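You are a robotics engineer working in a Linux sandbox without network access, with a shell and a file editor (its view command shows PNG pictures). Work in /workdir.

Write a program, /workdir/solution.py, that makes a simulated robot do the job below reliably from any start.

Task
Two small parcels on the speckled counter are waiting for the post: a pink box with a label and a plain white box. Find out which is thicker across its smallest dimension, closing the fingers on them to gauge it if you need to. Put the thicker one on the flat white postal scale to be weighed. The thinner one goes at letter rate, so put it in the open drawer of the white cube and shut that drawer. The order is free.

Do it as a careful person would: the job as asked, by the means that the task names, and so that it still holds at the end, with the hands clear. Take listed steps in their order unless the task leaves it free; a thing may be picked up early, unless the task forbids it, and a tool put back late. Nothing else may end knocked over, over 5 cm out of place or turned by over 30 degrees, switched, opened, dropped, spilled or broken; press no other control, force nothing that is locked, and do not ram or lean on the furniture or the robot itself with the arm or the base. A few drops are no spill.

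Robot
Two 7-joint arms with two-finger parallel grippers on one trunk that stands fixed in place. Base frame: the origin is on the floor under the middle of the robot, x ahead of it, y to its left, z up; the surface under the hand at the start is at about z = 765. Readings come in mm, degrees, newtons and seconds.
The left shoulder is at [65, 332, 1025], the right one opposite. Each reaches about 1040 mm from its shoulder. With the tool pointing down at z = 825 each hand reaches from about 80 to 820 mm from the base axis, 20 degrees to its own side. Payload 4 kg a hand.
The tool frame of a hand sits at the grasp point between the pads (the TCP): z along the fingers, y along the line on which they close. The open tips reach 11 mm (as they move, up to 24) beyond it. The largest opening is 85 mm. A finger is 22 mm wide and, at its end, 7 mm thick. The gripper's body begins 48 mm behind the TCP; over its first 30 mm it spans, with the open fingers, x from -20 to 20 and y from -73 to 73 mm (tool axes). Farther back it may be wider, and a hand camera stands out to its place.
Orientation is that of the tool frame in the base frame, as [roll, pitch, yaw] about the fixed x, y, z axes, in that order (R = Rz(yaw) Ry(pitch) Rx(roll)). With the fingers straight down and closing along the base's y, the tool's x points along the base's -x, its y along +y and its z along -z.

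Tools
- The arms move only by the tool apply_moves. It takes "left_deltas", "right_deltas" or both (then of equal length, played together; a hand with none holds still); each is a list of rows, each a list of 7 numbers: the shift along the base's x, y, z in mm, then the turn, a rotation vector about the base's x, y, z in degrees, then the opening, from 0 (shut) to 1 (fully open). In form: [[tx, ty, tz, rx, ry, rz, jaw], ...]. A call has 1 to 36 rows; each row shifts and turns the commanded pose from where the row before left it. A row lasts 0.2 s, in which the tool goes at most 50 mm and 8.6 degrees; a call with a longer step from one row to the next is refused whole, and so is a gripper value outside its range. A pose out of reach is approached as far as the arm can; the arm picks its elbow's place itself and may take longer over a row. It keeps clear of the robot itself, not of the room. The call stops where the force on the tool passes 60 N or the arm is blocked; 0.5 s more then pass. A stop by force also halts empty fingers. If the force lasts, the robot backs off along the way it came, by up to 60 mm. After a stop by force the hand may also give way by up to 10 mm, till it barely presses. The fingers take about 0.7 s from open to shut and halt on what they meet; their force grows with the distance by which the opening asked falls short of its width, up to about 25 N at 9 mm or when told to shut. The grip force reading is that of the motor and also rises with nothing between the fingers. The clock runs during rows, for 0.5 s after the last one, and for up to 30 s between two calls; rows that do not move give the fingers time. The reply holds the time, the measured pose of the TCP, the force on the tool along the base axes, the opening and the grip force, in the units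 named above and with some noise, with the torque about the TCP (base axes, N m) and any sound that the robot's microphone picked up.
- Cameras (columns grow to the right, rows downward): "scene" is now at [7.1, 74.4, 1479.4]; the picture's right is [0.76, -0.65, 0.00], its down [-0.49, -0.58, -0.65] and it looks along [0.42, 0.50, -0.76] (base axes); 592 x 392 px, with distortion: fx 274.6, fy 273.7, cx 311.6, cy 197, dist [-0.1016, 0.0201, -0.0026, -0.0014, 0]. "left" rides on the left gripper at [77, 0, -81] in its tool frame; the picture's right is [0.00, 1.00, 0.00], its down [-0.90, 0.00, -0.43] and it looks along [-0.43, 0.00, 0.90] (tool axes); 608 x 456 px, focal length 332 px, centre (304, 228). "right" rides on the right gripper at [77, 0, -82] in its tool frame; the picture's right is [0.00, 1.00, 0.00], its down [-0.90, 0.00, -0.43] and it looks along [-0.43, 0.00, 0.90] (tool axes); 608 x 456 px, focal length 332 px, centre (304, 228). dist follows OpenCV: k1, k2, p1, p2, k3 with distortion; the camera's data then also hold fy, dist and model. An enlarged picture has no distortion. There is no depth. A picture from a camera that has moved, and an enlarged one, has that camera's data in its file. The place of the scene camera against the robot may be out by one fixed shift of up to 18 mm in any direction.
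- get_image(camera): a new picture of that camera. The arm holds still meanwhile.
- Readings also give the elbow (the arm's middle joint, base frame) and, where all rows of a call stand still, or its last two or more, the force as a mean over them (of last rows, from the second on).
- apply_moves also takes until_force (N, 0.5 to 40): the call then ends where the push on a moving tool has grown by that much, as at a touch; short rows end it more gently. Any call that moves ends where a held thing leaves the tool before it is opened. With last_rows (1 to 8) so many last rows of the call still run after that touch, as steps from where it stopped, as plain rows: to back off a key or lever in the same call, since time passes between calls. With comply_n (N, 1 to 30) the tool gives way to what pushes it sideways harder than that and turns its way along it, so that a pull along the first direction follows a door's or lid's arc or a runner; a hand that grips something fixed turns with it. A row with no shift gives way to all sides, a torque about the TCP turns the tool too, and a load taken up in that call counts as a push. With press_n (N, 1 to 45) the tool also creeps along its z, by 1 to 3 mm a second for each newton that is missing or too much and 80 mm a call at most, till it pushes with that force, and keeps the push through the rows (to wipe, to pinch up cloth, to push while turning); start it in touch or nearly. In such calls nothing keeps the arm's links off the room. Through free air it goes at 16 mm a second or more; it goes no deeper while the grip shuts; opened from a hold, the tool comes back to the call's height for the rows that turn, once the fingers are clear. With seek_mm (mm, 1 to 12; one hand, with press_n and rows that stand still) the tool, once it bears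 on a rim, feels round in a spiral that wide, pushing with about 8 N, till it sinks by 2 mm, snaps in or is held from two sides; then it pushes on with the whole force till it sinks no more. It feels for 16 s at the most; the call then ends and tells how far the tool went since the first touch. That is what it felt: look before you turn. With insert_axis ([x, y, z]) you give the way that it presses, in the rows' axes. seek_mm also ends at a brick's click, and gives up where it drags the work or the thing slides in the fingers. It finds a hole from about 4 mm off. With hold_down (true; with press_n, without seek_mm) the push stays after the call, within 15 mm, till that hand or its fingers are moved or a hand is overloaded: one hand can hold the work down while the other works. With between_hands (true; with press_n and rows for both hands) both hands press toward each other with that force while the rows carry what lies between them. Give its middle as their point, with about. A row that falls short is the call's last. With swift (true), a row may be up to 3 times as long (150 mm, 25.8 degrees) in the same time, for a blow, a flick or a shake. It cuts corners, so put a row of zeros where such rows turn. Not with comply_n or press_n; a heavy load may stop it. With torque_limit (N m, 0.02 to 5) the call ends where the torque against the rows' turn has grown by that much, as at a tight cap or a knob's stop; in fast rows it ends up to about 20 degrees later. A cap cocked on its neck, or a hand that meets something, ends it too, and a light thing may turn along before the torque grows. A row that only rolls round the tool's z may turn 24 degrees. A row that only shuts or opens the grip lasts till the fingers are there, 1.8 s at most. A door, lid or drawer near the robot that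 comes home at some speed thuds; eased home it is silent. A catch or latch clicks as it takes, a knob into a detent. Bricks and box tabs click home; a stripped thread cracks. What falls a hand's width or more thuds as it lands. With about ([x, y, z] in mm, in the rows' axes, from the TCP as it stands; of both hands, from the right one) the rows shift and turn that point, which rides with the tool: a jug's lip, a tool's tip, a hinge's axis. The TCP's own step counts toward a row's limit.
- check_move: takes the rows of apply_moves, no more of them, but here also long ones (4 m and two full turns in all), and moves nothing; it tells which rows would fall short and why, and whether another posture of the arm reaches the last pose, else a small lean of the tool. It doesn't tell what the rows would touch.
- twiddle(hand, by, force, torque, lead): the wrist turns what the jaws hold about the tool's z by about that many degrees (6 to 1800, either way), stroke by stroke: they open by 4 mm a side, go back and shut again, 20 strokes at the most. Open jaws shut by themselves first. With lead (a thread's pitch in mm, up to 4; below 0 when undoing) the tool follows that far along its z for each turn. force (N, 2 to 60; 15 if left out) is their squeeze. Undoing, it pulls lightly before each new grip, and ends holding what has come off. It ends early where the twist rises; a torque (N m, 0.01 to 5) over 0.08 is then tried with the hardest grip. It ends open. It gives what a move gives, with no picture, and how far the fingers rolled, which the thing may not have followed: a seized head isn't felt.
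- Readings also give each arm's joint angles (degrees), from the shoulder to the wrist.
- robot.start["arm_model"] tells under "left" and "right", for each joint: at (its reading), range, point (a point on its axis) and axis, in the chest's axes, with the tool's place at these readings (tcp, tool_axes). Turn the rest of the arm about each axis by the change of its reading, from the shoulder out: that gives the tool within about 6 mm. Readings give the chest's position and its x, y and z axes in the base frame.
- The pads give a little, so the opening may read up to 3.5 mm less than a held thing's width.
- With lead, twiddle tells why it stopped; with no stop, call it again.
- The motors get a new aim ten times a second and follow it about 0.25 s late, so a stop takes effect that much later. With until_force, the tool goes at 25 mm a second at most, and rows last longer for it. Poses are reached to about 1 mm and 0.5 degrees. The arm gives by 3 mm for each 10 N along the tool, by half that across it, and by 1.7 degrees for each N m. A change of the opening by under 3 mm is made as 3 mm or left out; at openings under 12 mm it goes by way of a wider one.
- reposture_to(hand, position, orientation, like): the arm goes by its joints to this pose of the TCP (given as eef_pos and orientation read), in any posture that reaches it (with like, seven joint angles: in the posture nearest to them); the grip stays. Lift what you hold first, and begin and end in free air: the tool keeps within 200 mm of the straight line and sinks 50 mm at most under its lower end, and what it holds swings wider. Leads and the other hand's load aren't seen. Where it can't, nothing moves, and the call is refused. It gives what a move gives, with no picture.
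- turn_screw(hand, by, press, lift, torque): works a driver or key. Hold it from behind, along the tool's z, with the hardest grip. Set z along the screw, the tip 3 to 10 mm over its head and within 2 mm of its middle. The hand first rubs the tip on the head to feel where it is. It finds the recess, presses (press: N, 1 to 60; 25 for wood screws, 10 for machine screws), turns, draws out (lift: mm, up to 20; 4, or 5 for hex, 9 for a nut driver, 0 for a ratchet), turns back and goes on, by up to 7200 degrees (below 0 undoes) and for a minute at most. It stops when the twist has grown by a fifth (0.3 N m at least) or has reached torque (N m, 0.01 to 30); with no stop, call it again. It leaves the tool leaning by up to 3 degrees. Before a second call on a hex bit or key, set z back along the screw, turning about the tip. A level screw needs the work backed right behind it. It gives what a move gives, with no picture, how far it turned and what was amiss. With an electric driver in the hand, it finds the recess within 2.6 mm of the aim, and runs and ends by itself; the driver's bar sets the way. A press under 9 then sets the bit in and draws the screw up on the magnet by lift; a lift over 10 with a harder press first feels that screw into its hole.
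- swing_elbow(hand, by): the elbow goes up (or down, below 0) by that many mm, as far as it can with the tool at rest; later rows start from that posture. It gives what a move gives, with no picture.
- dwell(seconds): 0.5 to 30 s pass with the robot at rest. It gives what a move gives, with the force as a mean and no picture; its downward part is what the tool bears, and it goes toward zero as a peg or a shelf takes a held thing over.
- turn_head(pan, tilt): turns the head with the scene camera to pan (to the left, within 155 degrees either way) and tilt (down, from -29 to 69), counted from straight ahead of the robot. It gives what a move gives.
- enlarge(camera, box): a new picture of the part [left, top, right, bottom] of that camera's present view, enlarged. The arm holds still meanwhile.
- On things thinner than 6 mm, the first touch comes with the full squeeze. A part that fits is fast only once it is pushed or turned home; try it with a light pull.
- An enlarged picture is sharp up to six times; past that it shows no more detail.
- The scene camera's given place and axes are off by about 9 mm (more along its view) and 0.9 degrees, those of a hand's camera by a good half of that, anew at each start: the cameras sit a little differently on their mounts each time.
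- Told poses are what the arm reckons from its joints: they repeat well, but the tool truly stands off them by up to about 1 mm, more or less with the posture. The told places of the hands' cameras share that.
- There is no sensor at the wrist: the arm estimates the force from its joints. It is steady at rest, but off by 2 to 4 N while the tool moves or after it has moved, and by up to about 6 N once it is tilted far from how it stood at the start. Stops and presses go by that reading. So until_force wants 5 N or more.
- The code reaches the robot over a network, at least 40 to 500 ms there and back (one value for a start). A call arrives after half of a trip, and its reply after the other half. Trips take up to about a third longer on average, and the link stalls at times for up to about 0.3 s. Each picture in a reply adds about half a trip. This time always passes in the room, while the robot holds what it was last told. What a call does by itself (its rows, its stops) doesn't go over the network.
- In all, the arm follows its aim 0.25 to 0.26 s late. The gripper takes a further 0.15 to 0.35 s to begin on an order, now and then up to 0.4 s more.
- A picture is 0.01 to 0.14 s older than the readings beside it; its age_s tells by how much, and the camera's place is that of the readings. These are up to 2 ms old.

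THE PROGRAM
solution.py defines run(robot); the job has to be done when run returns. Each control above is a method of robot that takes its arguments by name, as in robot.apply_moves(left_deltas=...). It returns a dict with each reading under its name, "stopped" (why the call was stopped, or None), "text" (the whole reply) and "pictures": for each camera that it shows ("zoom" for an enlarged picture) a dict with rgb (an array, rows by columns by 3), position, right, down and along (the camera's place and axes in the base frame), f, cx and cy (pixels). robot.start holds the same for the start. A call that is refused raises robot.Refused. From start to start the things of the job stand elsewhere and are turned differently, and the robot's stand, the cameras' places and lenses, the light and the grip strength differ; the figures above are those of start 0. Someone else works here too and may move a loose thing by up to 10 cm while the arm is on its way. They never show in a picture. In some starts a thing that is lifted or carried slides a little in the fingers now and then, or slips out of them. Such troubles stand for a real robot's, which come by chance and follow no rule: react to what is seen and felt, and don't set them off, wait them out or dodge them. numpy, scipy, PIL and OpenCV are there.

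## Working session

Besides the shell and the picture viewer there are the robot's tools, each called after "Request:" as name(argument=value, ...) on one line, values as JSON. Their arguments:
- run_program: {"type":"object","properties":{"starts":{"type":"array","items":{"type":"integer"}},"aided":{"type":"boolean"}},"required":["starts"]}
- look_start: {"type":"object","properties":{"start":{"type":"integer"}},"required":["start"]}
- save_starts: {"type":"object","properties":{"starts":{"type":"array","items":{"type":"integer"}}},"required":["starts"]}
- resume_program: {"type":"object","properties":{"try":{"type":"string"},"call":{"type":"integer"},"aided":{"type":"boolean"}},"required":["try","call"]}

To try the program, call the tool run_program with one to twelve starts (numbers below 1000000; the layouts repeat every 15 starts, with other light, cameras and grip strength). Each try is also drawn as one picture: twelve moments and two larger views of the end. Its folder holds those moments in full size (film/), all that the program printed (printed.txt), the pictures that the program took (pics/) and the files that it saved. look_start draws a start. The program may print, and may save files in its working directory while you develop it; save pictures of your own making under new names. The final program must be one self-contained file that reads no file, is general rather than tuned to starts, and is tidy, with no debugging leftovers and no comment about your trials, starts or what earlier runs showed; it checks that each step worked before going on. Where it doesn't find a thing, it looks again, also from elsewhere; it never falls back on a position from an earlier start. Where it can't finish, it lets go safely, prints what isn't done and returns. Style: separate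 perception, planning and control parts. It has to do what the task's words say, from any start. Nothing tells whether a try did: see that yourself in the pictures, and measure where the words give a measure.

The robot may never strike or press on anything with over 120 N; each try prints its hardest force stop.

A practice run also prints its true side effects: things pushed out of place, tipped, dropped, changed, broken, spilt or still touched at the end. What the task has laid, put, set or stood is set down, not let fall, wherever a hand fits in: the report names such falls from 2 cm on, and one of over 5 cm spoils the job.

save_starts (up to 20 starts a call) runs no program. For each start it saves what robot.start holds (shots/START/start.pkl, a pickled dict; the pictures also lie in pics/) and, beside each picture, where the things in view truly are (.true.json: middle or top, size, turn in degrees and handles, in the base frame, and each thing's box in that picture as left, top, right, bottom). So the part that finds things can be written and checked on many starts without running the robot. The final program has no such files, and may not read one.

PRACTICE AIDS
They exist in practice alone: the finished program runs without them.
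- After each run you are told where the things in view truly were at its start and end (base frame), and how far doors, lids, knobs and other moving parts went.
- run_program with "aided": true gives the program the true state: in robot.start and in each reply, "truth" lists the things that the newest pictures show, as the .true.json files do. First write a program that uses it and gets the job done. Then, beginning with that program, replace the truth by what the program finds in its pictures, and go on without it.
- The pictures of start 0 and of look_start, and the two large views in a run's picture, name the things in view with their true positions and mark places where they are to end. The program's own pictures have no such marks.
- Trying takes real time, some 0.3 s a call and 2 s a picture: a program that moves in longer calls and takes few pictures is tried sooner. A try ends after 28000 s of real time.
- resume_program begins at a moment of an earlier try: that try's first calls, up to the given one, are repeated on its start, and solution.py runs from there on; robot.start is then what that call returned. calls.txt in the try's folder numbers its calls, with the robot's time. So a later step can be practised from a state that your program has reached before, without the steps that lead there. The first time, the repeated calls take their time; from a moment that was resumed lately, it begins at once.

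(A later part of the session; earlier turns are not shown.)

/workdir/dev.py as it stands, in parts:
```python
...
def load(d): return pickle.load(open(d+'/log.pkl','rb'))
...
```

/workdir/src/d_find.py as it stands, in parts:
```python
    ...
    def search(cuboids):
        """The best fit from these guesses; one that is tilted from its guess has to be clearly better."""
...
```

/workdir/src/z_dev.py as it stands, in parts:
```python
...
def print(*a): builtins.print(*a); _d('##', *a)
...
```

Request:
run_program(starts=[0,1,2,3,4,5,6,7], aided=true)

```text
start 0: the program ran to its end; ended at 191 s after 84 calls; force stops 0; side effects: none; picture: runs/019_start0/film.png
truly, at the start (base frame, mm): tag pack middle [632.0, 198.0, 815.0], turned 122.0 degrees; postal scale pan top [710.0, 429.0, 783.0], turned 0.0 degrees; clip box middle [458.0, 324.0, 777.0], turned 116.0 degrees; white cube lower drawer compartment top [481.0, 822.0, 786.0], turned -90.0 degrees; white cube lower drawer middle [463.0, 822.0, 835.0], slid to 200.0 (shut 0.0, open 225.0); white backdrop board middle [490.0, -154.0, 767.0], turned 3.0 degrees
truly, at the end (base frame, mm): tag pack middle [710.0, 429.0, 833.0], turned 90.0 degrees; white cube lower drawer middle [663.0, 822.0, 835.0], slid to 0.0 (shut 0.0, open 225.0); sewing machine start button middle [557.0, -710.0, 950.0], slid to -0.0 (shut 0.0, open 3.0); postal scale middle [710.0, 411.0, 774.0], turned 0.0 degrees
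truly, parts that move: white cube lower drawer slides from 0 (shut) to 225 (open) mm: 200 at the start, -0 to 200 on the way, 0 at the end; postal scale tare button slides from 0 (shut) to 2 (open) mm: -0 at the start, -0 to -0 on the way, -0 at the end; white cube upper drawer slides from 0 (shut) to 225 (open) mm: 0 at the start, 0 to 0 on the way, 0 at the end; white desk upper corner drawer slides from 0 (shut) to 268 (open) mm: 0 at the start, 0 to 0 on the way, 0 at the end; white desk lower corner drawer slides from 0 (shut) to 268 (open) mm: 0 at the start, 0 to 0 on the way, 0 at the end; sewing machine start button slides from 0 (shut) to 3 (open) mm: -0 at the start, -0 to -0 on the way, -0 at the end
Thickness: pink 24 mm, white 49 mm.
The pink parcel is in the drawer.
The drawer is shut.
The white parcel is on the scale.

start 1: the program ran to its end; ended at 324 s after 147 calls; force stops 0; side effects: none; picture: runs/019_start1/film.png
truly, at the start (base frame, mm): tag pack middle [595.0, 74.0, 815.0], turned 93.0 degrees; postal scale pan top [660.0, 351.0, 783.0], turned 0.0 degrees; clip box middle [433.0, 465.0, 777.0], turned -63.0 degrees; white cube lower drawer compartment top [431.0, 822.0, 786.0], turned -90.0 degrees; white cube lower drawer middle [413.0, 822.0, 835.0], slid to 200.0 (shut 0.0, open 225.0); beaded wooden stand middle [630.0, 810.0, 1179.0], turned 0.0 degrees; white cube upper drawer middle [613.0, 822.0, 995.0], slid to 0.0 (shut 0.0, open 225.0); postal scale tare button middle [715.0, 247.0, 784.0], slid to -0.0 (shut 0.0, open 2.0); label printer middle [615.0, 835.0, 1276.0], turned -55.0 degrees; white backdrop board middle [440.0, -232.0, 767.0], turned 3.0 degrees; postal scale middle [660.0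, 333.0, 774.0], turned 0.0 degrees
truly, at the end (base frame, mm): tag pack middle [659.0, 351.0, 833.0], turned 90.0 degrees; white cube lower drawer middle [613.0, 822.0, 835.0], slid to 0.0 (shut 0.0, open 225.0); sewing machine start button middle [507.0, -710.0, 950.0], slid to -0.0 (shut 0.0, open 3.0); white backdrop board middle [440.0, -232.0, 767.0], turned 3.0 degrees; postal scale middle [660.0, 333.0, 774.0], turned 0.0 degrees
truly, parts that move: white cube lower drawer slides from 0 (shut) to 225 (open) mm: 200 at the start, -0 to 200 on the way, 0 at the end; white cube upper drawer slides from 0 (shut) to 225 (open) mm: 0 at the start, 0 to 0 on the way, 0 at the end; postal scale tare button slides from 0 (shut) to 2 (open) mm: -0 at the start, -0 to -0 on the way, -0 at the end; white desk upper corner drawer slides from 0 (shut) to 268 (open) mm: 0 at the start, 0 to 0 on the way, 0 at the end; white desk lower corner drawer slides from 0 (shut) to 268 (open) mm: 0 at the start, 0 to 0 on the way, 0 at the end; sewing machine start button slides from 0 (shut) to 3 (open) mm: -0 at the start, -0 to -0 on the way, -0 at the end
Thickness: pink 24 mm, white 48 mm.
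Setback with the pink parcel: it slipped out of the fingers.
Setback with the pink parcel: it slipped out of the fingers.
The pink parcel is in the drawer.
The drawer is shut.
The white parcel is on the scale.

start 2: the program ran to its end; ended at 196 s after 80 calls; force stops 0; side effects: none; picture: runs/019_start2/film.png
truly, at the start (base frame, mm): tag pack middle [393.0, 274.0, 815.0], turned -56.0 degrees; postal scale pan top [660.0, 362.0, 783.0], turned 0.0 degrees; clip box middle [628.0, 533.0, 777.0], turned -115.0 degrees; white cube lower drawer compartment top [431.0, 822.0, 786.0], turned -90.0 degrees; white cube lower drawer middle [413.0, 822.0, 835.0], slid to 200.0 (shut 0.0, open 225.0); white cube upper drawer middle [613.0, 822.0, 995.0], slid to 0.0 (shut 0.0, open 225.0); beaded wooden stand middle [630.0, 810.0, 1179.0], turned 0.0 degrees; postal scale middle [660.0, 344.0, 774.0], turned 0.0 degrees; label printer middle [615.0, 835.0, 1276.0], turned -55.0 degrees
truly, at the end (base frame, mm): tag pack middle [661.0, 361.0, 833.0], turned -90.0 degrees; white cube lower drawer middle [613.0, 822.0, 835.0], slid to 0.0 (shut 0.0, open 225.0); sewing machine start button middle [507.0, -710.0, 950.0], slid to -0.0 (shut 0.0, open 3.0); white backdrop board middle [440.0, -221.0, 767.0], turned 3.0 degrees; postal scale middle [660.0, 344.0, 774.0], turned 0.0 degrees
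truly, parts that move: white cube lower drawer slides from 0 (shut) to 225 (open) mm: 200 at the start, -0 to 200 on the way, 0 at the end; white cube upper drawer slides from 0 (shut) to 225 (open) mm: 0 at the start, 0 to 0 on the way, 0 at the end; postal scale tare button slides from 0 (shut) to 2 (open) mm: -0 at the start, -0 to -0 on the way, -0 at the end; white desk upper corner drawer slides from 0 (shut) to 268 (open) mm: 0 at the start, 0 to 0 on the way, 0 at the end; white desk lower corner drawer slides from 0 (shut) to 268 (open) mm: 0 at the start, 0 to 0 on the way, 0 at the end; sewing machine start button slides from 0 (shut) to 3 (open) mm: -0 at the start, -0 to -0 on the way, -0 at the end
Thickness: pink 24 mm, white 48 mm.
The pink parcel is in the drawer.
The drawer is shut.
The white parcel is on the scale.

start 3: the program ran to its end; ended at 210 s after 83 calls; force stops 0; side effects: none; picture: runs/019_start3/film.png
truly, at the start (base frame, mm): tag pack middle [439.0, 209.0, 815.0], turned -95.0 degrees; postal scale pan top [594.0, 448.0, 783.0], turned 0.0 degrees; clip box middle [405.0, 578.0, 777.0], turned -155.0 degrees; white cube lower drawer compartment top [431.0, 872.0, 786.0], turned -90.0 degrees; white cube lower drawer middle [413.0, 872.0, 835.0], slid to 200.0 (shut 0.0, open 225.0); white cube upper drawer middle [613.0, 872.0, 995.0], slid to 0.0 (shut 0.0, open 225.0); beaded wooden stand middle [630.0, 860.0, 1179.0], turned 0.0 degrees; white backdrop board middle [374.0, -135.0, 767.0], turned 3.0 degrees; postal scale middle [594.0, 430.0, 774.0], turned 0.0 degrees; white cube middle [645.0, 872.0, 938.0], turned -90.0 degrees; postal scale tare button middle [649.0, 344.0, 784.0],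 slid to -0.0 (shut 0.0, open 2.0)
truly, at the end (base frame, mm): tag pack middle [594.0, 448.0, 833.0], turned -90.0 degrees; white cube lower drawer middle [613.0, 872.0, 835.0], slid to 0.0 (shut 0.0, open 225.0); sewing machine reverse button middle [507.0, -660.0, 985.0], slid to -0.0 (shut 0.0, open 3.0); sewing machine start button middle [507.0, -660.0, 950.0], slid to -0.0 (shut 0.0, open 3.0); postal scale middle [594.0, 430.0, 774.0], turned 0.0 degrees; postal scale tare button middle [649.0, 344.0, 784.0], slid to -0.0 (shut 0.0, open 2.0); sewing machine needle bar middle [556.0, -675.0, 899.0], slid to 0.3 (shut 0.0, open 20.0); sewing machine bobbin door middle [442.0, -675.0, 806.0], turned to 0.0 degrees (shut 0.0, open 92.0); sewing machine presser foot middle [571.0, -675.0, 877.0], slid to 0.1 (shut 0.0, open 12.0); white backdrop board middle [374.0, -135.0, 767.0], turned 3.0 degrees; leather bookmark middle [320.0, -670.0, 766.0], turned -90.0 degrees
truly, parts that move: white cube lower drawer slides from 0 (shut) to 225 (open) mm: 200 at the start, -0 to 200 on the way, 0 at the end; white cube upper drawer slides from 0 (shut) to 225 (open) mm: 0 at the start, 0 to 0 on the way, 0 at the end; postal scale tare button slides from 0 (shut) to 2 (open) mm: -0 at the start, -0 to -0 on the way, -0 at the end; white desk upper corner drawer slides from 0 (shut) to 268 (open) mm: 0 at the start, 0 to 0 on the way, 0 at the end; white desk lower corner drawer slides from 0 (shut) to 268 (open) mm: 0 at the start, 0 to 0 on the way, 0 at the end; sewing machine reverse button slides from 0 (shut) to 3 (open) mm: -0 at the start, -0 to -0 on the way, -0 at the end; sewing machine start button slides from 0 (shut) to 3 (open) mm: -0 at the start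, -0 to -0 on the way, -0 at the end; sewing machine needle bar slides from 0 (shut) to 20 (open) mm: 0.3 at the start, 0.3 to 0.3 on the way, 0.3 at the end
Thickness: pink 24 mm, white 48 mm.
The pink parcel is in the drawer.
The drawer is shut.
The white parcel is on the scale.

start 4: the program ran to its end; ended at 197 s after 82 calls; force stops 0; side effects: none; picture: runs/019_start4/film.png
truly, at the start (base frame, mm): tag pack middle [423.0, 147.0, 815.0], turned -113.0 degrees; postal scale pan top [610.0, 348.0, 783.0], turned 0.0 degrees; clip box middle [384.0, 372.0, 777.0], turned -128.0 degrees; white cube lower drawer compartment top [431.0, 772.0, 786.0], turned -90.0 degrees; white cube lower drawer middle [413.0, 772.0, 835.0], slid to 200.0 (shut 0.0, open 225.0); white backdrop board middle [390.0, -235.0, 767.0], turned 3.0 degrees; scrunchie middle [180.0, 650.0, 738.0], turned 52.0 degrees; white cube upper drawer middle [613.0, 772.0, 995.0], slid to 0.0 (shut 0.0, open 225.0); beaded wooden stand middle [630.0, 760.0, 1179.0], turned 0.0 degrees; postal scale middle [610.0, 330.0, 774.0], turned 0.0 degrees; scrunchie middle [180.0, 750.0, 738.0], turned 1.0 degrees
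truly, at the end (base frame, mm): tag pack middle [609.0, 348.0, 833.0], turned -90.0 degrees; white cube lower drawer middle [613.0, 772.0, 835.0], slid to 0.0 (shut 0.0, open 225.0); postal scale middle [610.0, 330.0, 774.0], turned 0.0 degrees; white backdrop board middle [390.0, -235.0, 767.0], turned 3.0 degrees; postal scale tare button middle [665.0, 244.0, 784.0], slid to -0.0 (shut 0.0, open 2.0)
truly, parts that move: white cube lower drawer slides from 0 (shut) to 225 (open) mm: 200 at the start, -0 to 200 on the way, 0 at the end; white cube upper drawer slides from 0 (shut) to 225 (open) mm: 0 at the start, 0 to 0 on the way, 0 at the end; postal scale tare button slides from 0 (shut) to 2 (open) mm: -0 at the start, -0 to -0 on the way, -0 at the end; white desk upper corner drawer slides from 0 (shut) to 268 (open) mm: 0 at the start, 0 to 0 on the way, 0 at the end; white desk lower corner drawer slides from 0 (shut) to 268 (open) mm: 0 at the start, 0 to 0 on the way, 0 at the end
Thickness: pink 24 mm, white 49 mm.
The pink parcel is in the drawer.
The drawer is shut.
The white parcel is on the scale.

start 5: the program ran to its end; ended at 307 s after 142 calls; force stops 0; side effects: none; picture: runs/019_start5/film.png
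truly, at the start (base frame, mm): tag pack middle [321.0, 238.0, 815.0], turned 117.0 degrees; postal scale pan top [610.0, 419.0, 783.0], turned 0.0 degrees; clip box middle [436.0, 386.0, 777.0], turned -107.0 degrees; white cube lower drawer middle [363.0, 772.0, 835.0], slid to 200.0 (shut 0.0, open 225.0); white backdrop board middle [390.0, -164.0, 767.0], turned 3.0 degrees; postal scale middle [610.0, 401.0, 774.0], turned 0.0 degrees; scrunchie middle [130.0, 650.0, 738.0], turned 52.0 degrees
truly, at the end (base frame, mm): tag pack middle [612.0, 420.0, 833.0], turned 90.0 degrees; white cube lower drawer middle [563.0, 772.0, 835.0], slid to 0.0 (shut 0.0, open 225.0); postal scale middle [610.0, 401.0, 774.0], turned 0.0 degrees; postal scale tare button middle [665.0, 315.0, 784.0], slid to -0.0 (shut 0.0, open 2.0); white backdrop board middle [390.0, -164.0, 767.0], turned 3.0 degrees; white cube upper drawer middle [563.0, 772.0, 995.0], slid to 0.0 (shut 0.0, open 225.0)
truly, parts that move: white cube lower drawer slides from 0 (shut) to 225 (open) mm: 200 at the start, -0 to 200 on the way, 0 at the end; postal scale tare button slides from 0 (shut) to 2 (open) mm: -0 at the start, -0 to -0 on the way, -0 at the end; white cube upper drawer slides from 0 (shut) to 225 (open) mm: 0 at the start, 0 to 0 on the way, 0 at the end
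Thickness: pink 24 mm, white 49 mm.
Setback with the pink parcel: it slipped out of the fingers.
The pink parcel is in the drawer.
The drawer is shut.
Setback with the white parcel: it slipped out of the fingers.
The white parcel is on the scale.

start 6: the program ran to its end; ended at 289 s after 128 calls; force stops 0; side effects: none; picture: runs/019_start6/film.png
truly, at the start (base frame, mm): tag pack middle [498.0, 194.0, 815.0], turned -103.0 degrees; postal scale pan top [660.0, 301.0, 783.0], turned 0.0 degrees; clip box middle [435.0, 329.0, 777.0], turned -77.0 degrees; white cube lower drawer compartment top [431.0, 772.0, 786.0], turned -90.0 degrees; white cube lower drawer middle [413.0, 772.0, 835.0], slid to 200.0 (shut 0.0, open 225.0); white backdrop board middle [440.0, -282.0, 767.0], turned 3.0 degrees
truly, at the end (base frame, mm): tag pack middle [660.0, 300.0, 833.0], turned -90.0 degrees; white cube lower drawer middle [613.0, 772.0, 835.0], slid to 0.0 (shut 0.0, open 225.0); white backdrop board middle [440.0, -282.0, 767.0], turned 3.0 degrees; label printer print button middle [611.0, 690.0, 1272.0], slid to -0.0 (shut 0.0, open 3.0); postal scale middle [660.0, 283.0, 774.0], turned 0.0 degrees
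truly, parts that move: white cube lower drawer slides from 0 (shut) to 225 (open) mm: 200 at the start, -0 to 200 on the way, 0 at the end; label printer print button slides from 0 (shut) to 3 (open) mm: -0 at the start, -0 to -0 on the way, -0 at the end; white cube upper drawer slides from 0 (shut) to 225 (open) mm: 0 at the start, 0 to 0 on the way, 0 at the end; postal scale tare button slides from 0 (shut) to 2 (open) mm: -0 at the start, -0 to -0 on the way, -0 at the end; white desk upper corner drawer slides from 0 (shut) to 268 (open) mm: 0 at the start, 0 to 0 on the way, 0 at the end; white desk lower corner drawer slides from 0 (shut) to 268 (open) mm: 0 at the start, 0 to 0 on the way, 0 at the end; white desk wide drawer slides from 0 (shut) to 268 (open) mm: 0 at the start, 0 to 0 on the way, 0 at the end
Thickness: pink 24 mm, white 49 mm.
Setback with the pink parcel: it is not where it was.
Setback with the pink parcel: it slipped out of the fingers.
The pink parcel is in the drawer.
The drawer is shut.
The white parcel is on the scale.

start 7: the program ran to its end; ended at 212 s after 85 calls; force stops 0; side effects: none; picture: runs/019_start7/film.png
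truly, at the start (base frame, mm): tag pack middle [378.0, 268.0, 815.0], turned -95.0 degrees; postal scale pan top [610.0, 344.0, 783.0], turned 0.0 degrees; clip box middle [351.0, 383.0, 777.0], turned 92.0 degrees; white cube lower drawer compartment top [381.0, 822.0, 786.0], turned -90.0 degrees; white cube lower drawer middle [363.0, 822.0, 835.0], slid to 200.0 (shut 0.0, open 225.0); beaded wooden stand middle [580.0, 810.0, 1179.0], turned 0.0 degrees; white backdrop board middle [390.0, -239.0, 767.0], turned 3.0 degrees; white cube upper drawer middle [563.0, 822.0, 995.0], slid to 0.0 (shut 0.0, open 225.0); label printer middle [565.0, 835.0, 1276.0], turned -55.0 degrees; white cube middle [595.0, 822.0, 938.0], turned -90.0 degrees
truly, at the end (base frame, mm): tag pack middle [610.0, 344.0, 833.0], turned -90.0 degrees; white cube lower drawer middle [563.0, 822.0, 835.0], slid to 0.0 (shut 0.0, open 225.0); sewing machine start button middle [457.0, -710.0, 950.0], slid to -0.0 (shut 0.0, open 3.0); postal scale middle [610.0, 326.0, 774.0], turned 0.0 degrees; white backdrop board middle [390.0, -239.0, 767.0], turned 3.0 degrees; label printer print button middle [561.0, 740.0, 1272.0], slid to -0.0 (shut 0.0, open 3.0); sewing machine needle bar middle [506.0, -725.0, 899.0], slid to 0.3 (shut 0.0, open 20.0); postal scale tare button middle [665.0, 240.0, 784.0], slid to -0.0 (shut 0.0, open 2.0); sewing machine presser foot middle [521.0, -725.0, 877.0], slid to 0.1 (shut 0.0, open 12.0)
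truly, parts that move: white cube lower drawer slides from 0 (shut) to 225 (open) mm: 200 at the start, -0 to 200 on the way, 0 at the end; white cube upper drawer slides from 0 (shut) to 225 (open) mm: 0 at the start, 0 to 0 on the way, 0 at the end; postal scale tare button slides from 0 (shut) to 2 (open) mm: -0 at the start, -0 to -0 on the way, -0 at the end; white desk upper corner drawer slides from 0 (shut) to 268 (open) mm: 0 at the start, 0 to 0 on the way, 0 at the end; white desk lower corner drawer slides from 0 (shut) to 268 (open) mm: 0 at the start, 0 to 0 on the way, 0 at the end; sewing machine start button slides from 0 (shut) to 3 (open) mm: -0 at the start, -0 to -0 on the way, -0 at the end; label printer print button slides from 0 (shut) to 3 (open) mm: -0 at the start, -0 to -0 on the way, -0 at the end; sewing machine needle bar slides from 0 (shut) to 20 (open) mm: 0.3 at the start, 0.3 to 0.3 on the way, 0.3 at the end
Thickness: pink 24 mm, white 49 mm.
The pink parcel is in the drawer.
The drawer is shut.
The white parcel is on the scale.
```

Request:
run_program(starts=[8,9,10,11,12,13,14], aided=true)

```text
start 8: the program ran to its end; ended at 212 s after 82 calls; force stops 0; side effects: none; picture: runs/020_start8/film.png
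truly, at the start (base frame, mm): tag pack middle [314.0, 97.0, 815.0], turned 58.0 degrees; postal scale pan top [610.0, 252.0, 783.0], turned 0.0 degrees; clip box middle [426.0, 436.0, 777.0], turned -50.0 degrees; white cube lower drawer middle [363.0, 872.0, 835.0], slid to 200.0 (shut 0.0, open 225.0); postal scale middle [610.0, 234.0, 774.0], turned 0.0 degrees; postal scale tare button middle [665.0, 148.0, 784.0], slid to -0.0 (shut 0.0, open 2.0); white cube upper drawer middle [563.0, 872.0, 995.0], slid to 0.0 (shut 0.0, open 225.0); beaded wooden stand middle [580.0, 860.0, 1179.0], turned 0.0 degrees
truly, at the end (base frame, mm): tag pack middle [610.0, 252.0, 833.0], turned 90.0 degrees; white cube lower drawer middle [563.0, 872.0, 835.0], slid to 0.0 (shut 0.0, open 225.0); sewing machine reverse button middle [457.0, -660.0, 985.0], slid to -0.0 (shut 0.0, open 3.0); sewing machine start button middle [457.0, -660.0, 950.0], slid to -0.0 (shut 0.0, open 3.0); white backdrop board middle [390.0, -331.0, 767.0], turned 3.0 degrees; sewing machine needle bar middle [506.0, -675.0, 899.0], slid to 0.3 (shut 0.0, open 20.0); postal scale middle [610.0, 234.0, 774.0], turned 0.0 degrees; sewing machine presser foot middle [521.0, -675.0, 877.0], slid to 0.1 (shut 0.0, open 12.0); sewing machine bobbin door middle [392.0, -675.0, 806.0], turned to 0.0 degrees (shut 0.0, open 92.0)
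truly, parts that move: white cube lower drawer slides from 0 (shut) to 225 (open) mm: 200 at the start, -0 to 200 on the way, 0 at the end; postal scale tare button slides from 0 (shut) to 2 (open) mm: -0 at the start, -0 to -0 on the way, -0 at the end; white cube upper drawer slides from 0 (shut) to 225 (open) mm: 0 at the start, 0 to 0 on the way, 0 at the end; white desk lower corner drawer slides from 0 (shut) to 268 (open) mm: 0 at the start, 0 to 0 on the way, 0 at the end; sewing machine reverse button slides from 0 (shut) to 3 (open) mm: -0 at the start, -0 to -0 on the way, -0 at the end; sewing machine start button slides from 0 (shut) to 3 (open) mm: -0 at the start, -0 to -0 on the way, -0 at the end; sewing machine needle bar slides from 0 (shut) to 20 (open) mm: 0.3 at the start, 0.3 to 0.3 on the way, 0.3 at the end; sewing machine presser foot slides from 0 (shut) to 12 (open) mm: 0.1 at the start, 0.1 to 0.1 on the way, 0.1 at the end
Thickness: pink 24 mm, white 48 mm.
The pink parcel is in the drawer.
The drawer is shut.
The white parcel is on the scale.

start 9: the program ran to its end; ended at 205 s after 85 calls; force stops 0; side effects: none; picture: runs/020_start9/film.png
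truly, at the start (base frame, mm): tag pack middle [412.0, 241.0, 815.0], turned 100.0 degrees; postal scale pan top [660.0, 384.0, 783.0], turned 0.0 degrees; clip box middle [414.0, 500.0, 777.0], turned -122.0 degrees; white cube lower drawer middle [413.0, 872.0, 835.0], slid to 200.0 (shut 0.0, open 225.0); white backdrop board middle [440.0, -199.0, 767.0], turned 3.0 degrees; label printer print button middle [611.0, 790.0, 1272.0], slid to -0.0 (shut 0.0, open 3.0)
truly, at the end (base frame, mm): tag pack middle [662.0, 383.0, 833.0], turned 90.0 degrees; white cube lower drawer middle [613.0, 872.0, 835.0], slid to 0.0 (shut 0.0, open 225.0); sewing machine reverse button middle [507.0, -660.0, 985.0], slid to -0.0 (shut 0.0, open 3.0); sewing machine start button middle [507.0, -660.0, 950.0], slid to -0.0 (shut 0.0, open 3.0); postal scale middle [660.0, 366.0, 774.0], turned 0.0 degrees; sewing machine needle bar middle [556.0, -675.0, 899.0], slid to 0.3 (shut 0.0, open 20.0); white backdrop board middle [440.0, -199.0, 767.0], turned 3.0 degrees; sewing machine bobbin door middle [442.0, -675.0, 806.0], turned to 0.0 degrees (shut 0.0, open 92.0); sewing machine presser foot middle [571.0, -675.0, 877.0], slid to 0.1 (shut 0.0, open 12.0); leather bookmark middle [320.0, -670.0, 766.0], turned -90.0 degrees
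truly, parts that move: white cube lower drawer slides from 0 (shut) to 225 (open) mm: 200 at the start, -0 to 200 on the way, 0 at the end; label printer print button slides from 0 (shut) to 3 (open) mm: -0 at the start, -0 to -0 on the way, -0 at the end; postal scale tare button slides from 0 (shut) to 2 (open) mm: -0 at the start, -0 to -0 on the way, -0 at the end; white cube upper drawer slides from 0 (shut) to 225 (open) mm: 0 at the start, 0 to 0 on the way, 0 at the end; white desk upper corner drawer slides from 0 (shut) to 268 (open) mm: 0 at the start, 0 to 0 on the way, 0 at the end; white desk lower corner drawer slides from 0 (shut) to 268 (open) mm: 0 at the start, 0 to 0 on the way, 0 at the end; label printer lid turns from 0 (shut) to 80 (open) degrees: -0 at the start, -0 to -0 on the way, -0 at the end; sewing machine reverse button slides from 0 (shut) to 3 (open) mm: -0 at the start, -0 to -0 on the way, -0 at the end
Thickness: pink 24 mm, white 49 mm.
The pink parcel is in the drawer.
The drawer is shut.
The white parcel is on the scale.

start 10: the program ran to its end; ended at 492 s after 190 calls; force stops 0; side effects: none; picture: runs/020_start10/film.png
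truly, at the start (base frame, mm): tag pack middle [412.0, 332.0, 815.0], turned -167.0 degrees; postal scale pan top [610.0, 545.0, 783.0], turned 0.0 degrees; clip box middle [310.0, 400.0, 777.0], turned 70.0 degrees; white cube lower drawer compartment top [381.0, 822.0, 786.0], turned -90.0 degrees; white cube lower drawer middle [363.0, 822.0, 835.0], slid to 200.0 (shut 0.0, open 225.0); white backdrop board middle [390.0, -38.0, 767.0], turned 3.0 degrees; label printer print button middle [561.0, 740.0, 1272.0], slid to -0.0 (shut 0.0, open 3.0); beaded wooden stand middle [580.0, 810.0, 1179.0], turned 0.0 degrees; white cube upper drawer middle [563.0, 822.0, 995.0], slid to 0.0 (shut 0.0, open 225.0); label printer middle [565.0, 835.0, 1276.0], turned -55.0 degrees; postal scale middle [610.0, 527.0, 774.0], turned 0.0 degrees; label printer lid middle [564.0, 834.0, 1331.0], turned to -0.0 degrees (shut 0.0, open 80.0); postal scale tare button middle [665.0, 441.0, 784.0], slid to -0.0 (shut 0.0, open 2.0)
truly, at the end (base frame, mm): tag pack middle [610.0, 545.0, 833.0], turned -90.0 degrees; white cube lower drawer middle [563.0, 822.0, 835.0], slid to 0.0 (shut 0.0, open 225.0); sewing machine start button middle [457.0, -710.0, 950.0], slid to -0.0 (shut 0.0, open 3.0); postal scale middle [610.0, 527.0, 774.0], turned 0.0 degrees; postal scale tare button middle [665.0, 441.0, 784.0], slid to -0.0 (shut 0.0, open 2.0); label printer print button middle [561.0, 740.0, 1272.0], slid to -0.0 (shut 0.0, open 3.0); sewing machine needle bar middle [506.0, -725.0, 899.0], slid to 0.3 (shut 0.0, open 20.0); sewing machine presser foot middle [521.0, -725.0, 877.0], slid to 0.1 (shut 0.0, open 12.0)
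truly, parts that move: white cube lower drawer slides from 0 (shut) to 225 (open) mm: 200 at the start, -0 to 200 on the way, 0 at the end; label printer print button slides from 0 (shut) to 3 (open) mm: -0 at the start, -0 to -0 on the way, -0 at the end; white cube upper drawer slides from 0 (shut) to 225 (open) mm: 0 at the start, 0 to 0 on the way, 0 at the end; label printer lid turns from 0 (shut) to 80 (open) degrees: -0 at the start, -0 to -0 on the way, -0 at the end; postal scale tare button slides from 0 (shut) to 2 (open) mm: -0 at the start, -0 to -0 on the way, -0 at the end; white desk upper corner drawer slides from 0 (shut) to 268 (open) mm: 0 at the start, 0 to 0 on the way, 0 at the end; white desk lower corner drawer slides from 0 (shut) to 268 (open) mm: 0 at the start, 0 to 0 on the way, 0 at the end; sewing machine start button slides from 0 (shut) to 3 (open) mm: -0 at the start, -0 to -0 on the way, -0 at the end
Thickness: pink 24 mm, white 48 mm.
Setback with the pink parcel: it is not where it was.
Setback with the pink parcel: it slipped out of the fingers.
Setback with the pink parcel: it slipped out of the fingers.
Setback with the pink parcel: it slipped out of the fingers.
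The pink parcel is in the drawer.
The drawer is shut.
The white parcel is on the scale.

start 11: the program ran to its end; ended at 327 s after 128 calls; force stops 0; side effects: none; picture: runs/020_start11/film.png
truly, at the start (base frame, mm): tag pack middle [514.0, 99.0, 815.0], turned -101.0 degrees; postal scale pan top [662.0, 398.0, 783.0], turned 0.0 degrees; clip box middle [464.0, 512.0, 777.0], turned -137.0 degrees; white cube lower drawer compartment top [481.0, 822.0, 786.0], turned -90.0 degrees; white cube lower drawer middle [463.0, 822.0, 835.0], slid to 200.0 (shut 0.0, open 225.0); label printer print button middle [661.0, 740.0, 1272.0], slid to -0.0 (shut 0.0, open 3.0); beaded wooden stand middle [680.0, 810.0, 1179.0], turned 0.0 degrees; white cube upper drawer middle [663.0, 822.0, 995.0], slid to 0.0 (shut 0.0, open 225.0); scrunchie middle [230.0, 700.0, 738.0], turned 52.0 degrees; label printer middle [665.0, 835.0, 1276.0], turned -55.0 degrees; white backdrop board middle [442.0, -185.0, 767.0], turned 3.0 degrees
truly, at the end (base frame, mm): tag pack middle [662.0, 399.0, 833.0], turned -90.0 degrees; white cube lower drawer middle [663.0, 822.0, 835.0], slid to 0.0 (shut 0.0, open 225.0); postal scale middle [662.0, 380.0, 774.0], turned 0.0 degrees; white backdrop board middle [442.0, -185.0, 767.0], turned 3.0 degrees
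truly, parts that move: white cube lower drawer slides from 0 (shut) to 225 (open) mm: 200 at the start, -0 to 200 on the way, 0 at the end; label printer print button slides from 0 (shut) to 3 (open) mm: -0 at the start, -0 to -0 on the way, -0 at the end; white cube upper drawer slides from 0 (shut) to 225 (open) mm: 0 at the start, 0 to 0 on the way, 0 at the end; postal scale tare button slides from 0 (shut) to 2 (open) mm: -0 at the start, -0 to -0 on the way, -0 at the end; white desk upper corner drawer slides from 0 (shut) to 268 (open) mm: 0 at the start, 0 to 0 on the way, 0 at the end; white desk lower corner drawer slides from 0 (shut) to 268 (open) mm: 0 at the start, 0 to 0 on the way, 0 at the end; label printer lid turns from 0 (shut) to 80 (open) degrees: -0 at the start, -0 to -0 on the way, -0 at the end
Thickness: pink 24 mm, white 48 mm.
The pink parcel is in the drawer.
The drawer is shut.
Setback with the white parcel: it slipped out of the fingers.
Setback with the white parcel: it slipped out of the fingers.
The white parcel is on the scale.

start 12: the program ran to its end; ended at 220 s after 83 calls; force stops 0; side effects: none; picture: runs/020_start12/film.png
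truly, at the start (base frame, mm): tag pack middle [345.0, 62.0, 815.0], turned -144.0 degrees; postal scale pan top [660.0, 216.0, 783.0], turned 0.0 degrees; clip box middle [399.0, 384.0, 777.0], turned -123.0 degrees; white cube lower drawer compartment top [431.0, 822.0, 786.0], turned -90.0 degrees; white cube lower drawer middle [413.0, 822.0, 835.0], slid to 200.0 (shut 0.0, open 225.0); beaded wooden stand middle [630.0, 810.0, 1179.0], turned 0.0 degrees; postal scale middle [660.0, 198.0, 774.0], turned 0.0 degrees; white cube upper drawer middle [613.0, 822.0, 995.0], slid to 0.0 (shut 0.0, open 225.0); postal scale tare button middle [715.0, 112.0, 784.0], slid to -0.0 (shut 0.0, open 2.0)
truly, at the end (base frame, mm): tag pack middle [660.0, 215.0, 833.0], turned -90.0 degrees; white cube lower drawer middle [613.0, 822.0, 835.0], slid to 0.0 (shut 0.0, open 225.0); white backdrop board middle [440.0, -367.0, 767.0], turned 3.0 degrees; sewing machine start button middle [507.0, -710.0, 950.0], slid to -0.0 (shut 0.0, open 3.0)
truly, parts that move: white cube lower drawer slides from 0 (shut) to 225 (open) mm: 200 at the start, -0 to 200 on the way, 0 at the end; white cube upper drawer slides from 0 (shut) to 225 (open) mm: 0 at the start, 0 to 0 on the way, 0 at the end; postal scale tare button slides from 0 (shut) to 2 (open) mm: -0 at the start, -0 to -0 on the way, -0 at the end; white desk upper corner drawer slides from 0 (shut) to 268 (open) mm: 0 at the start, 0 to 0 on the way, 0 at the end; white desk lower corner drawer slides from 0 (shut) to 268 (open) mm: 0 at the start, 0 to 0 on the way, 0 at the end; sewing machine start button slides from 0 (shut) to 3 (open) mm: -0 at the start, -0 to -0 on the way, -0 at the end
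Thickness: pink 24 mm, white 48 mm.
The pink parcel is in the drawer.
The drawer is shut.
The white parcel is on the scale.

start 13: the program ran to its end; ended at 459 s after 215 calls; force stops 0; side effects: none; picture: runs/020_start13/film.png
truly, at the start (base frame, mm): tag pack middle [507.0, 109.0, 815.0], turned -40.0 degrees; postal scale pan top [660.0, 327.0, 783.0], turned 0.0 degrees; clip box middle [443.0, 455.0, 777.0], turned 137.0 degrees; white cube lower drawer compartment top [431.0, 872.0, 786.0], turned -90.0 degrees; white cube lower drawer middle [413.0, 872.0, 835.0], slid to 200.0 (shut 0.0, open 225.0); white backdrop board middle [440.0, -256.0, 767.0], turned 3.0 degrees
truly, at the end (base frame, mm): tag pack middle [659.0, 327.0, 833.0], turned -90.0 degrees; white cube lower drawer middle [613.0, 872.0, 835.0], slid to 0.0 (shut 0.0, open 225.0); sewing machine start button middle [507.0, -660.0, 950.0], slid to -0.0 (shut 0.0, open 3.0); white backdrop board middle [440.0, -256.0, 767.0], turned 3.0 degrees; sewing machine needle bar middle [556.0, -675.0, 899.0], slid to 0.3 (shut 0.0, open 20.0); postal scale middle [660.0, 309.0, 774.0], turned 0.0 degrees; sewing machine bobbin door middle [442.0, -675.0, 806.0], turned to 0.0 degrees (shut 0.0, open 92.0); sewing machine presser foot middle [571.0, -675.0, 877.0], slid to 0.1 (shut 0.0, open 12.0); leather bookmark middle [320.0, -670.0, 766.0], turned -90.0 degrees
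truly, parts that move: white cube lower drawer slides from 0 (shut) to 225 (open) mm: 200 at the start, -0 to 200 on the way, 0 at the end; postal scale tare button slides from 0 (shut) to 2 (open) mm: -0 at the start, -0 to -0 on the way, -0 at the end; white cube upper drawer slides from 0 (shut) to 225 (open) mm: 0 at the start, 0 to 0 on the way, 0 at the end; white desk upper corner drawer slides from 0 (shut) to 268 (open) mm: 0 at the start, 0 to 0 on the way, 0 at the end; white desk lower corner drawer slides from 0 (shut) to 268 (open) mm: 0 at the start, 0 to 0 on the way, 0 at the end; sewing machine start button slides from 0 (shut) to 3 (open) mm: -0 at the start, -0 to -0 on the way, -0 at the end; sewing machine needle bar slides from 0 (shut) to 20 (open) mm: 0.3 at the start, 0.3 to 0.3 on the way, 0.3 at the end; sewing machine bobbin door turns from 0 (shut) to 92 (open) degrees: 0 at the start, 0 to 0 on the way, 0 at the end
Thickness: pink 23 mm, white 48 mm.
Setback with the pink parcel: it slipped out of the fingers.
Setback with the pink parcel: it slipped out of the fingers.
Setback with the pink parcel: it slipped out of the fingers.
Setback with the pink parcel: it is not where it was.
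Setback with the pink parcel: it slipped out of the fingers.
The pink parcel is in the drawer.
The drawer is shut.
The white parcel is on the scale.

start 14: the program ran to its end; ended at 264 s after 107 calls; force stops 0; side effects: none; picture: runs/020_start14/film.png
truly, at the start (base frame, mm): tag pack middle [441.0, 47.0, 815.0], turned 50.0 degrees; postal scale pan top [660.0, 209.0, 783.0], turned 0.0 degrees; clip box middle [394.0, 314.0, 777.0], turned -61.0 degrees; white cube lower drawer compartment top [431.0, 822.0, 786.0], turned -90.0 degrees; white cube lower drawer middle [413.0, 822.0, 835.0], slid to 200.0 (shut 0.0, open 225.0); beaded wooden stand middle [630.0, 810.0, 1179.0], turned 0.0 degrees; white cube upper drawer middle [613.0, 822.0, 995.0], slid to 0.0 (shut 0.0, open 225.0)
truly, at the end (base frame, mm): tag pack middle [661.0, 209.0, 833.0], turned 90.0 degrees; white cube lower drawer middle [613.0, 822.0, 835.0], slid to 0.0 (shut 0.0, open 225.0); white backdrop board middle [440.0, -374.0, 767.0], turned 3.0 degrees; sewing machine start button middle [507.0, -710.0, 950.0], slid to -0.0 (shut 0.0, open 3.0)
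truly, parts that move: white cube lower drawer slides from 0 (shut) to 225 (open) mm: 200 at the start, -0 to 200 on the way, 0 at the end; white cube upper drawer slides from 0 (shut) to 225 (open) mm: 0 at the start, 0 to 0 on the way, 0 at the end; postal scale tare button slides from 0 (shut) to 2 (open) mm: -0 at the start, -0 to -0 on the way, -0 at the end; white desk upper corner drawer slides from 0 (shut) to 268 (open) mm: 0 at the start, 0 to 0 on the way, 0 at the end; white desk lower corner drawer slides from 0 (shut) to 268 (open) mm: 0 at the start, 0 to 0 on the way, 0 at the end; sewing machine start button slides from 0 (shut) to 3 (open) mm: -0 at the start, -0 to -0 on the way, -0 at the end
Thickness: pink 24 mm, white 49 mm.
The pink parcel is in the drawer.
The drawer is shut.
Setback with the white parcel: it slipped out of the fingers.
The white parcel is on the scale.
```

```bash
cd /workdir && cat slips.py; python3 - <<'E'
import glob,pickle,re
for d in sorted(glob.glob('runs/019_*')+glob.glob('runs/020_*'),key=lambda d:int(d.split('start')[1])):
    L=pickle.load(open(d+'/log.pkl','rb'))
    last=None
    for i,e in enumerate(L):
        for t in e['truth'] or []:
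            if t['name']=='clip box': last=(i,e['tag'],t)
    g=[]
    for l in open(d+'/out.txt'):
        m=re.search(r' w ([\d.]+) ([\d.]+)',l)
        if m and 'grip/close_to' in l: g.append((float(m[1]),float(m[2])))
    mx=max(float(m[2]) for l in open(d+'/out.txt') for m in [re.search(r' w ([\d.]+) ([\d.]+)',l)] if m and float(m[1])>20)
    print(d[5:],last[0],last[1],{k:v for k,v in last[2].items() if k in('middle','middle_mm','size','turn','turn_deg','size_mm')},g,mx)
print(last)
E
```

```text
import sys,glob,re,pickle,numpy as np
for d in sorted(glob.glob(f'runs/{sys.argv[1]}_*'),key=lambda d:int(d.split('start')[1])):
    lines=open(d+'/out.txt').read().split('\n'); L=pickle.load(open(d+'/log.pkl','rb'))
    calls=[]; pic=None; t_grip=None
    for i,l in enumerate(lines):
        m=re.match(r'(\d+) (\S+) ([\d.]+) (\[.*?\]).* w ([\d.]+) ([\d.]+) ?(.*)',l)
        if m:
            calls.append(m.groups())
            if 'grip/' in m.group(2): t_grip=float(m.group(3))
        m=re.match(r'\d+ pic (\d+)',l)
        if m: pic=int(m.group(1))
        if l.startswith('## Setback'):
            c,p=calls[-1],calls[-2]
            print(d[5:],l[20:60],'|',c[1].split('/')[1],c[3],'prevF',p[5],'F',c[5],'held %.0fs'%(float(c[2])-(t_grip or 0)),c[6][:18])
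        if l.startswith('  refind_parcel'):
            m=re.search(r'Box\(\[(.*?)\] \[(.*?)\] yaw=(\S+) tilt=(\d+)',l); tr=''
            if m:
                c=np.array(m.group(1).split(),float)
                T=[t for j in range(pic-2,pic+1) for t in (L[j]['truth'] or []) if t['name'] in('clip box','tag pack','shelf pack')]
                if T:
                    t=min(T[::-1],key=lambda t:np.linalg.norm(t['centre']-c)); tr=f"err {np.round(c-t['centre'])} true tilt {t['tilt']}"
            print('      ',l[19:],tr)
019_start0 18 confirm {'size': [60.0, 90.0, 25.0]} [(59.7, 6.3), (49.8, 5.6)] 6.3
019_start1 29 confirm {'size': [60.0, 90.0, 25.0]} [(59.8, 7.2), (59.8, 7.0), (59.8, 7.3), (49.3, 7.5)] 8.5
019_start2 18 confirm {'size': [60.0, 90.0, 25.0]} [(59.2, 7.0), (49.3, 8.1)] 8.8
019_start3 19 confirm {'size': [60.0, 90.0, 25.0]} [(59.3, 8.6), (49.2, 8.5)] 9.1
019_start4 18 confirm {'size': [60.0, 90.0, 25.0]} [(59.7, 8.4), (49.2, 10.0)] 10.8
019_start5 27 confirm {'size': [60.0, 90.0, 25.0]} [(59.6, 7.8), (59.1, 6.6), (49.6, 7.3), (49.3, 7.1)] 7.8
019_start6 27 confirm {'size': [60.0, 90.0, 25.0]} [(59.2, 6.7), (59.6, 6.1), (49.6, 6.7)] 6.7
019_start7 18 confirm {'size': [60.0, 90.0, 25.0]} [(59.3, 8.8), (49.6, 10.8)] 10.8
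020_start8 18 confirm {'size': [60.0, 90.0, 25.0]} [(59.2, 7.5), (49.6, 7.8)] 10.3
020_start9 18 confirm {'size': [60.0, 90.0, 25.0]} [(59.2, 9.7), (49.1, 10.1)] 10.1
020_start10 38 confirm {'size': [60.0, 90.0, 25.0]} [(59.2, 8.0), (59.2, 7.2), (59.2, 8.6), (59.5, 6.5), (49.6, 6.9)] 8.6
020_start11 27 confirm {'size': [60.0, 90.0, 25.0]} [(59.1, 9.4), (49.2, 8.7), (49.2, 9.7), (49.2, 12.4)] 12.4
020_start12 18 confirm {'size': [60.0, 90.0, 25.0]} [(59.2, 11.6), (49.2, 12.2)] 12.3
020_start13 43 confirm {'size': [60.0, 90.0, 25.0]} [(59.1, 9.3), (59.1, 9.1), (59.1, 9.9), (59.1, 8.9), (59.1, 9.8), (49.3, 10.1)] 12.5
020_start14 23 confirm {'size': [60.0, 90.0, 25.0]} [(59.5, 7.3), (49.1, 6.9), (49.1, 6.9)] 7.7
(23, 'confirm', {'name': 'clip box', 'centre': [579.0, 768.0, 798.0], 'size': [60.0, 90.0, 25.0], 'yaw': 0.0, 'tilt': 0, 'foot_top_z': [786.0, 811.0]})
```

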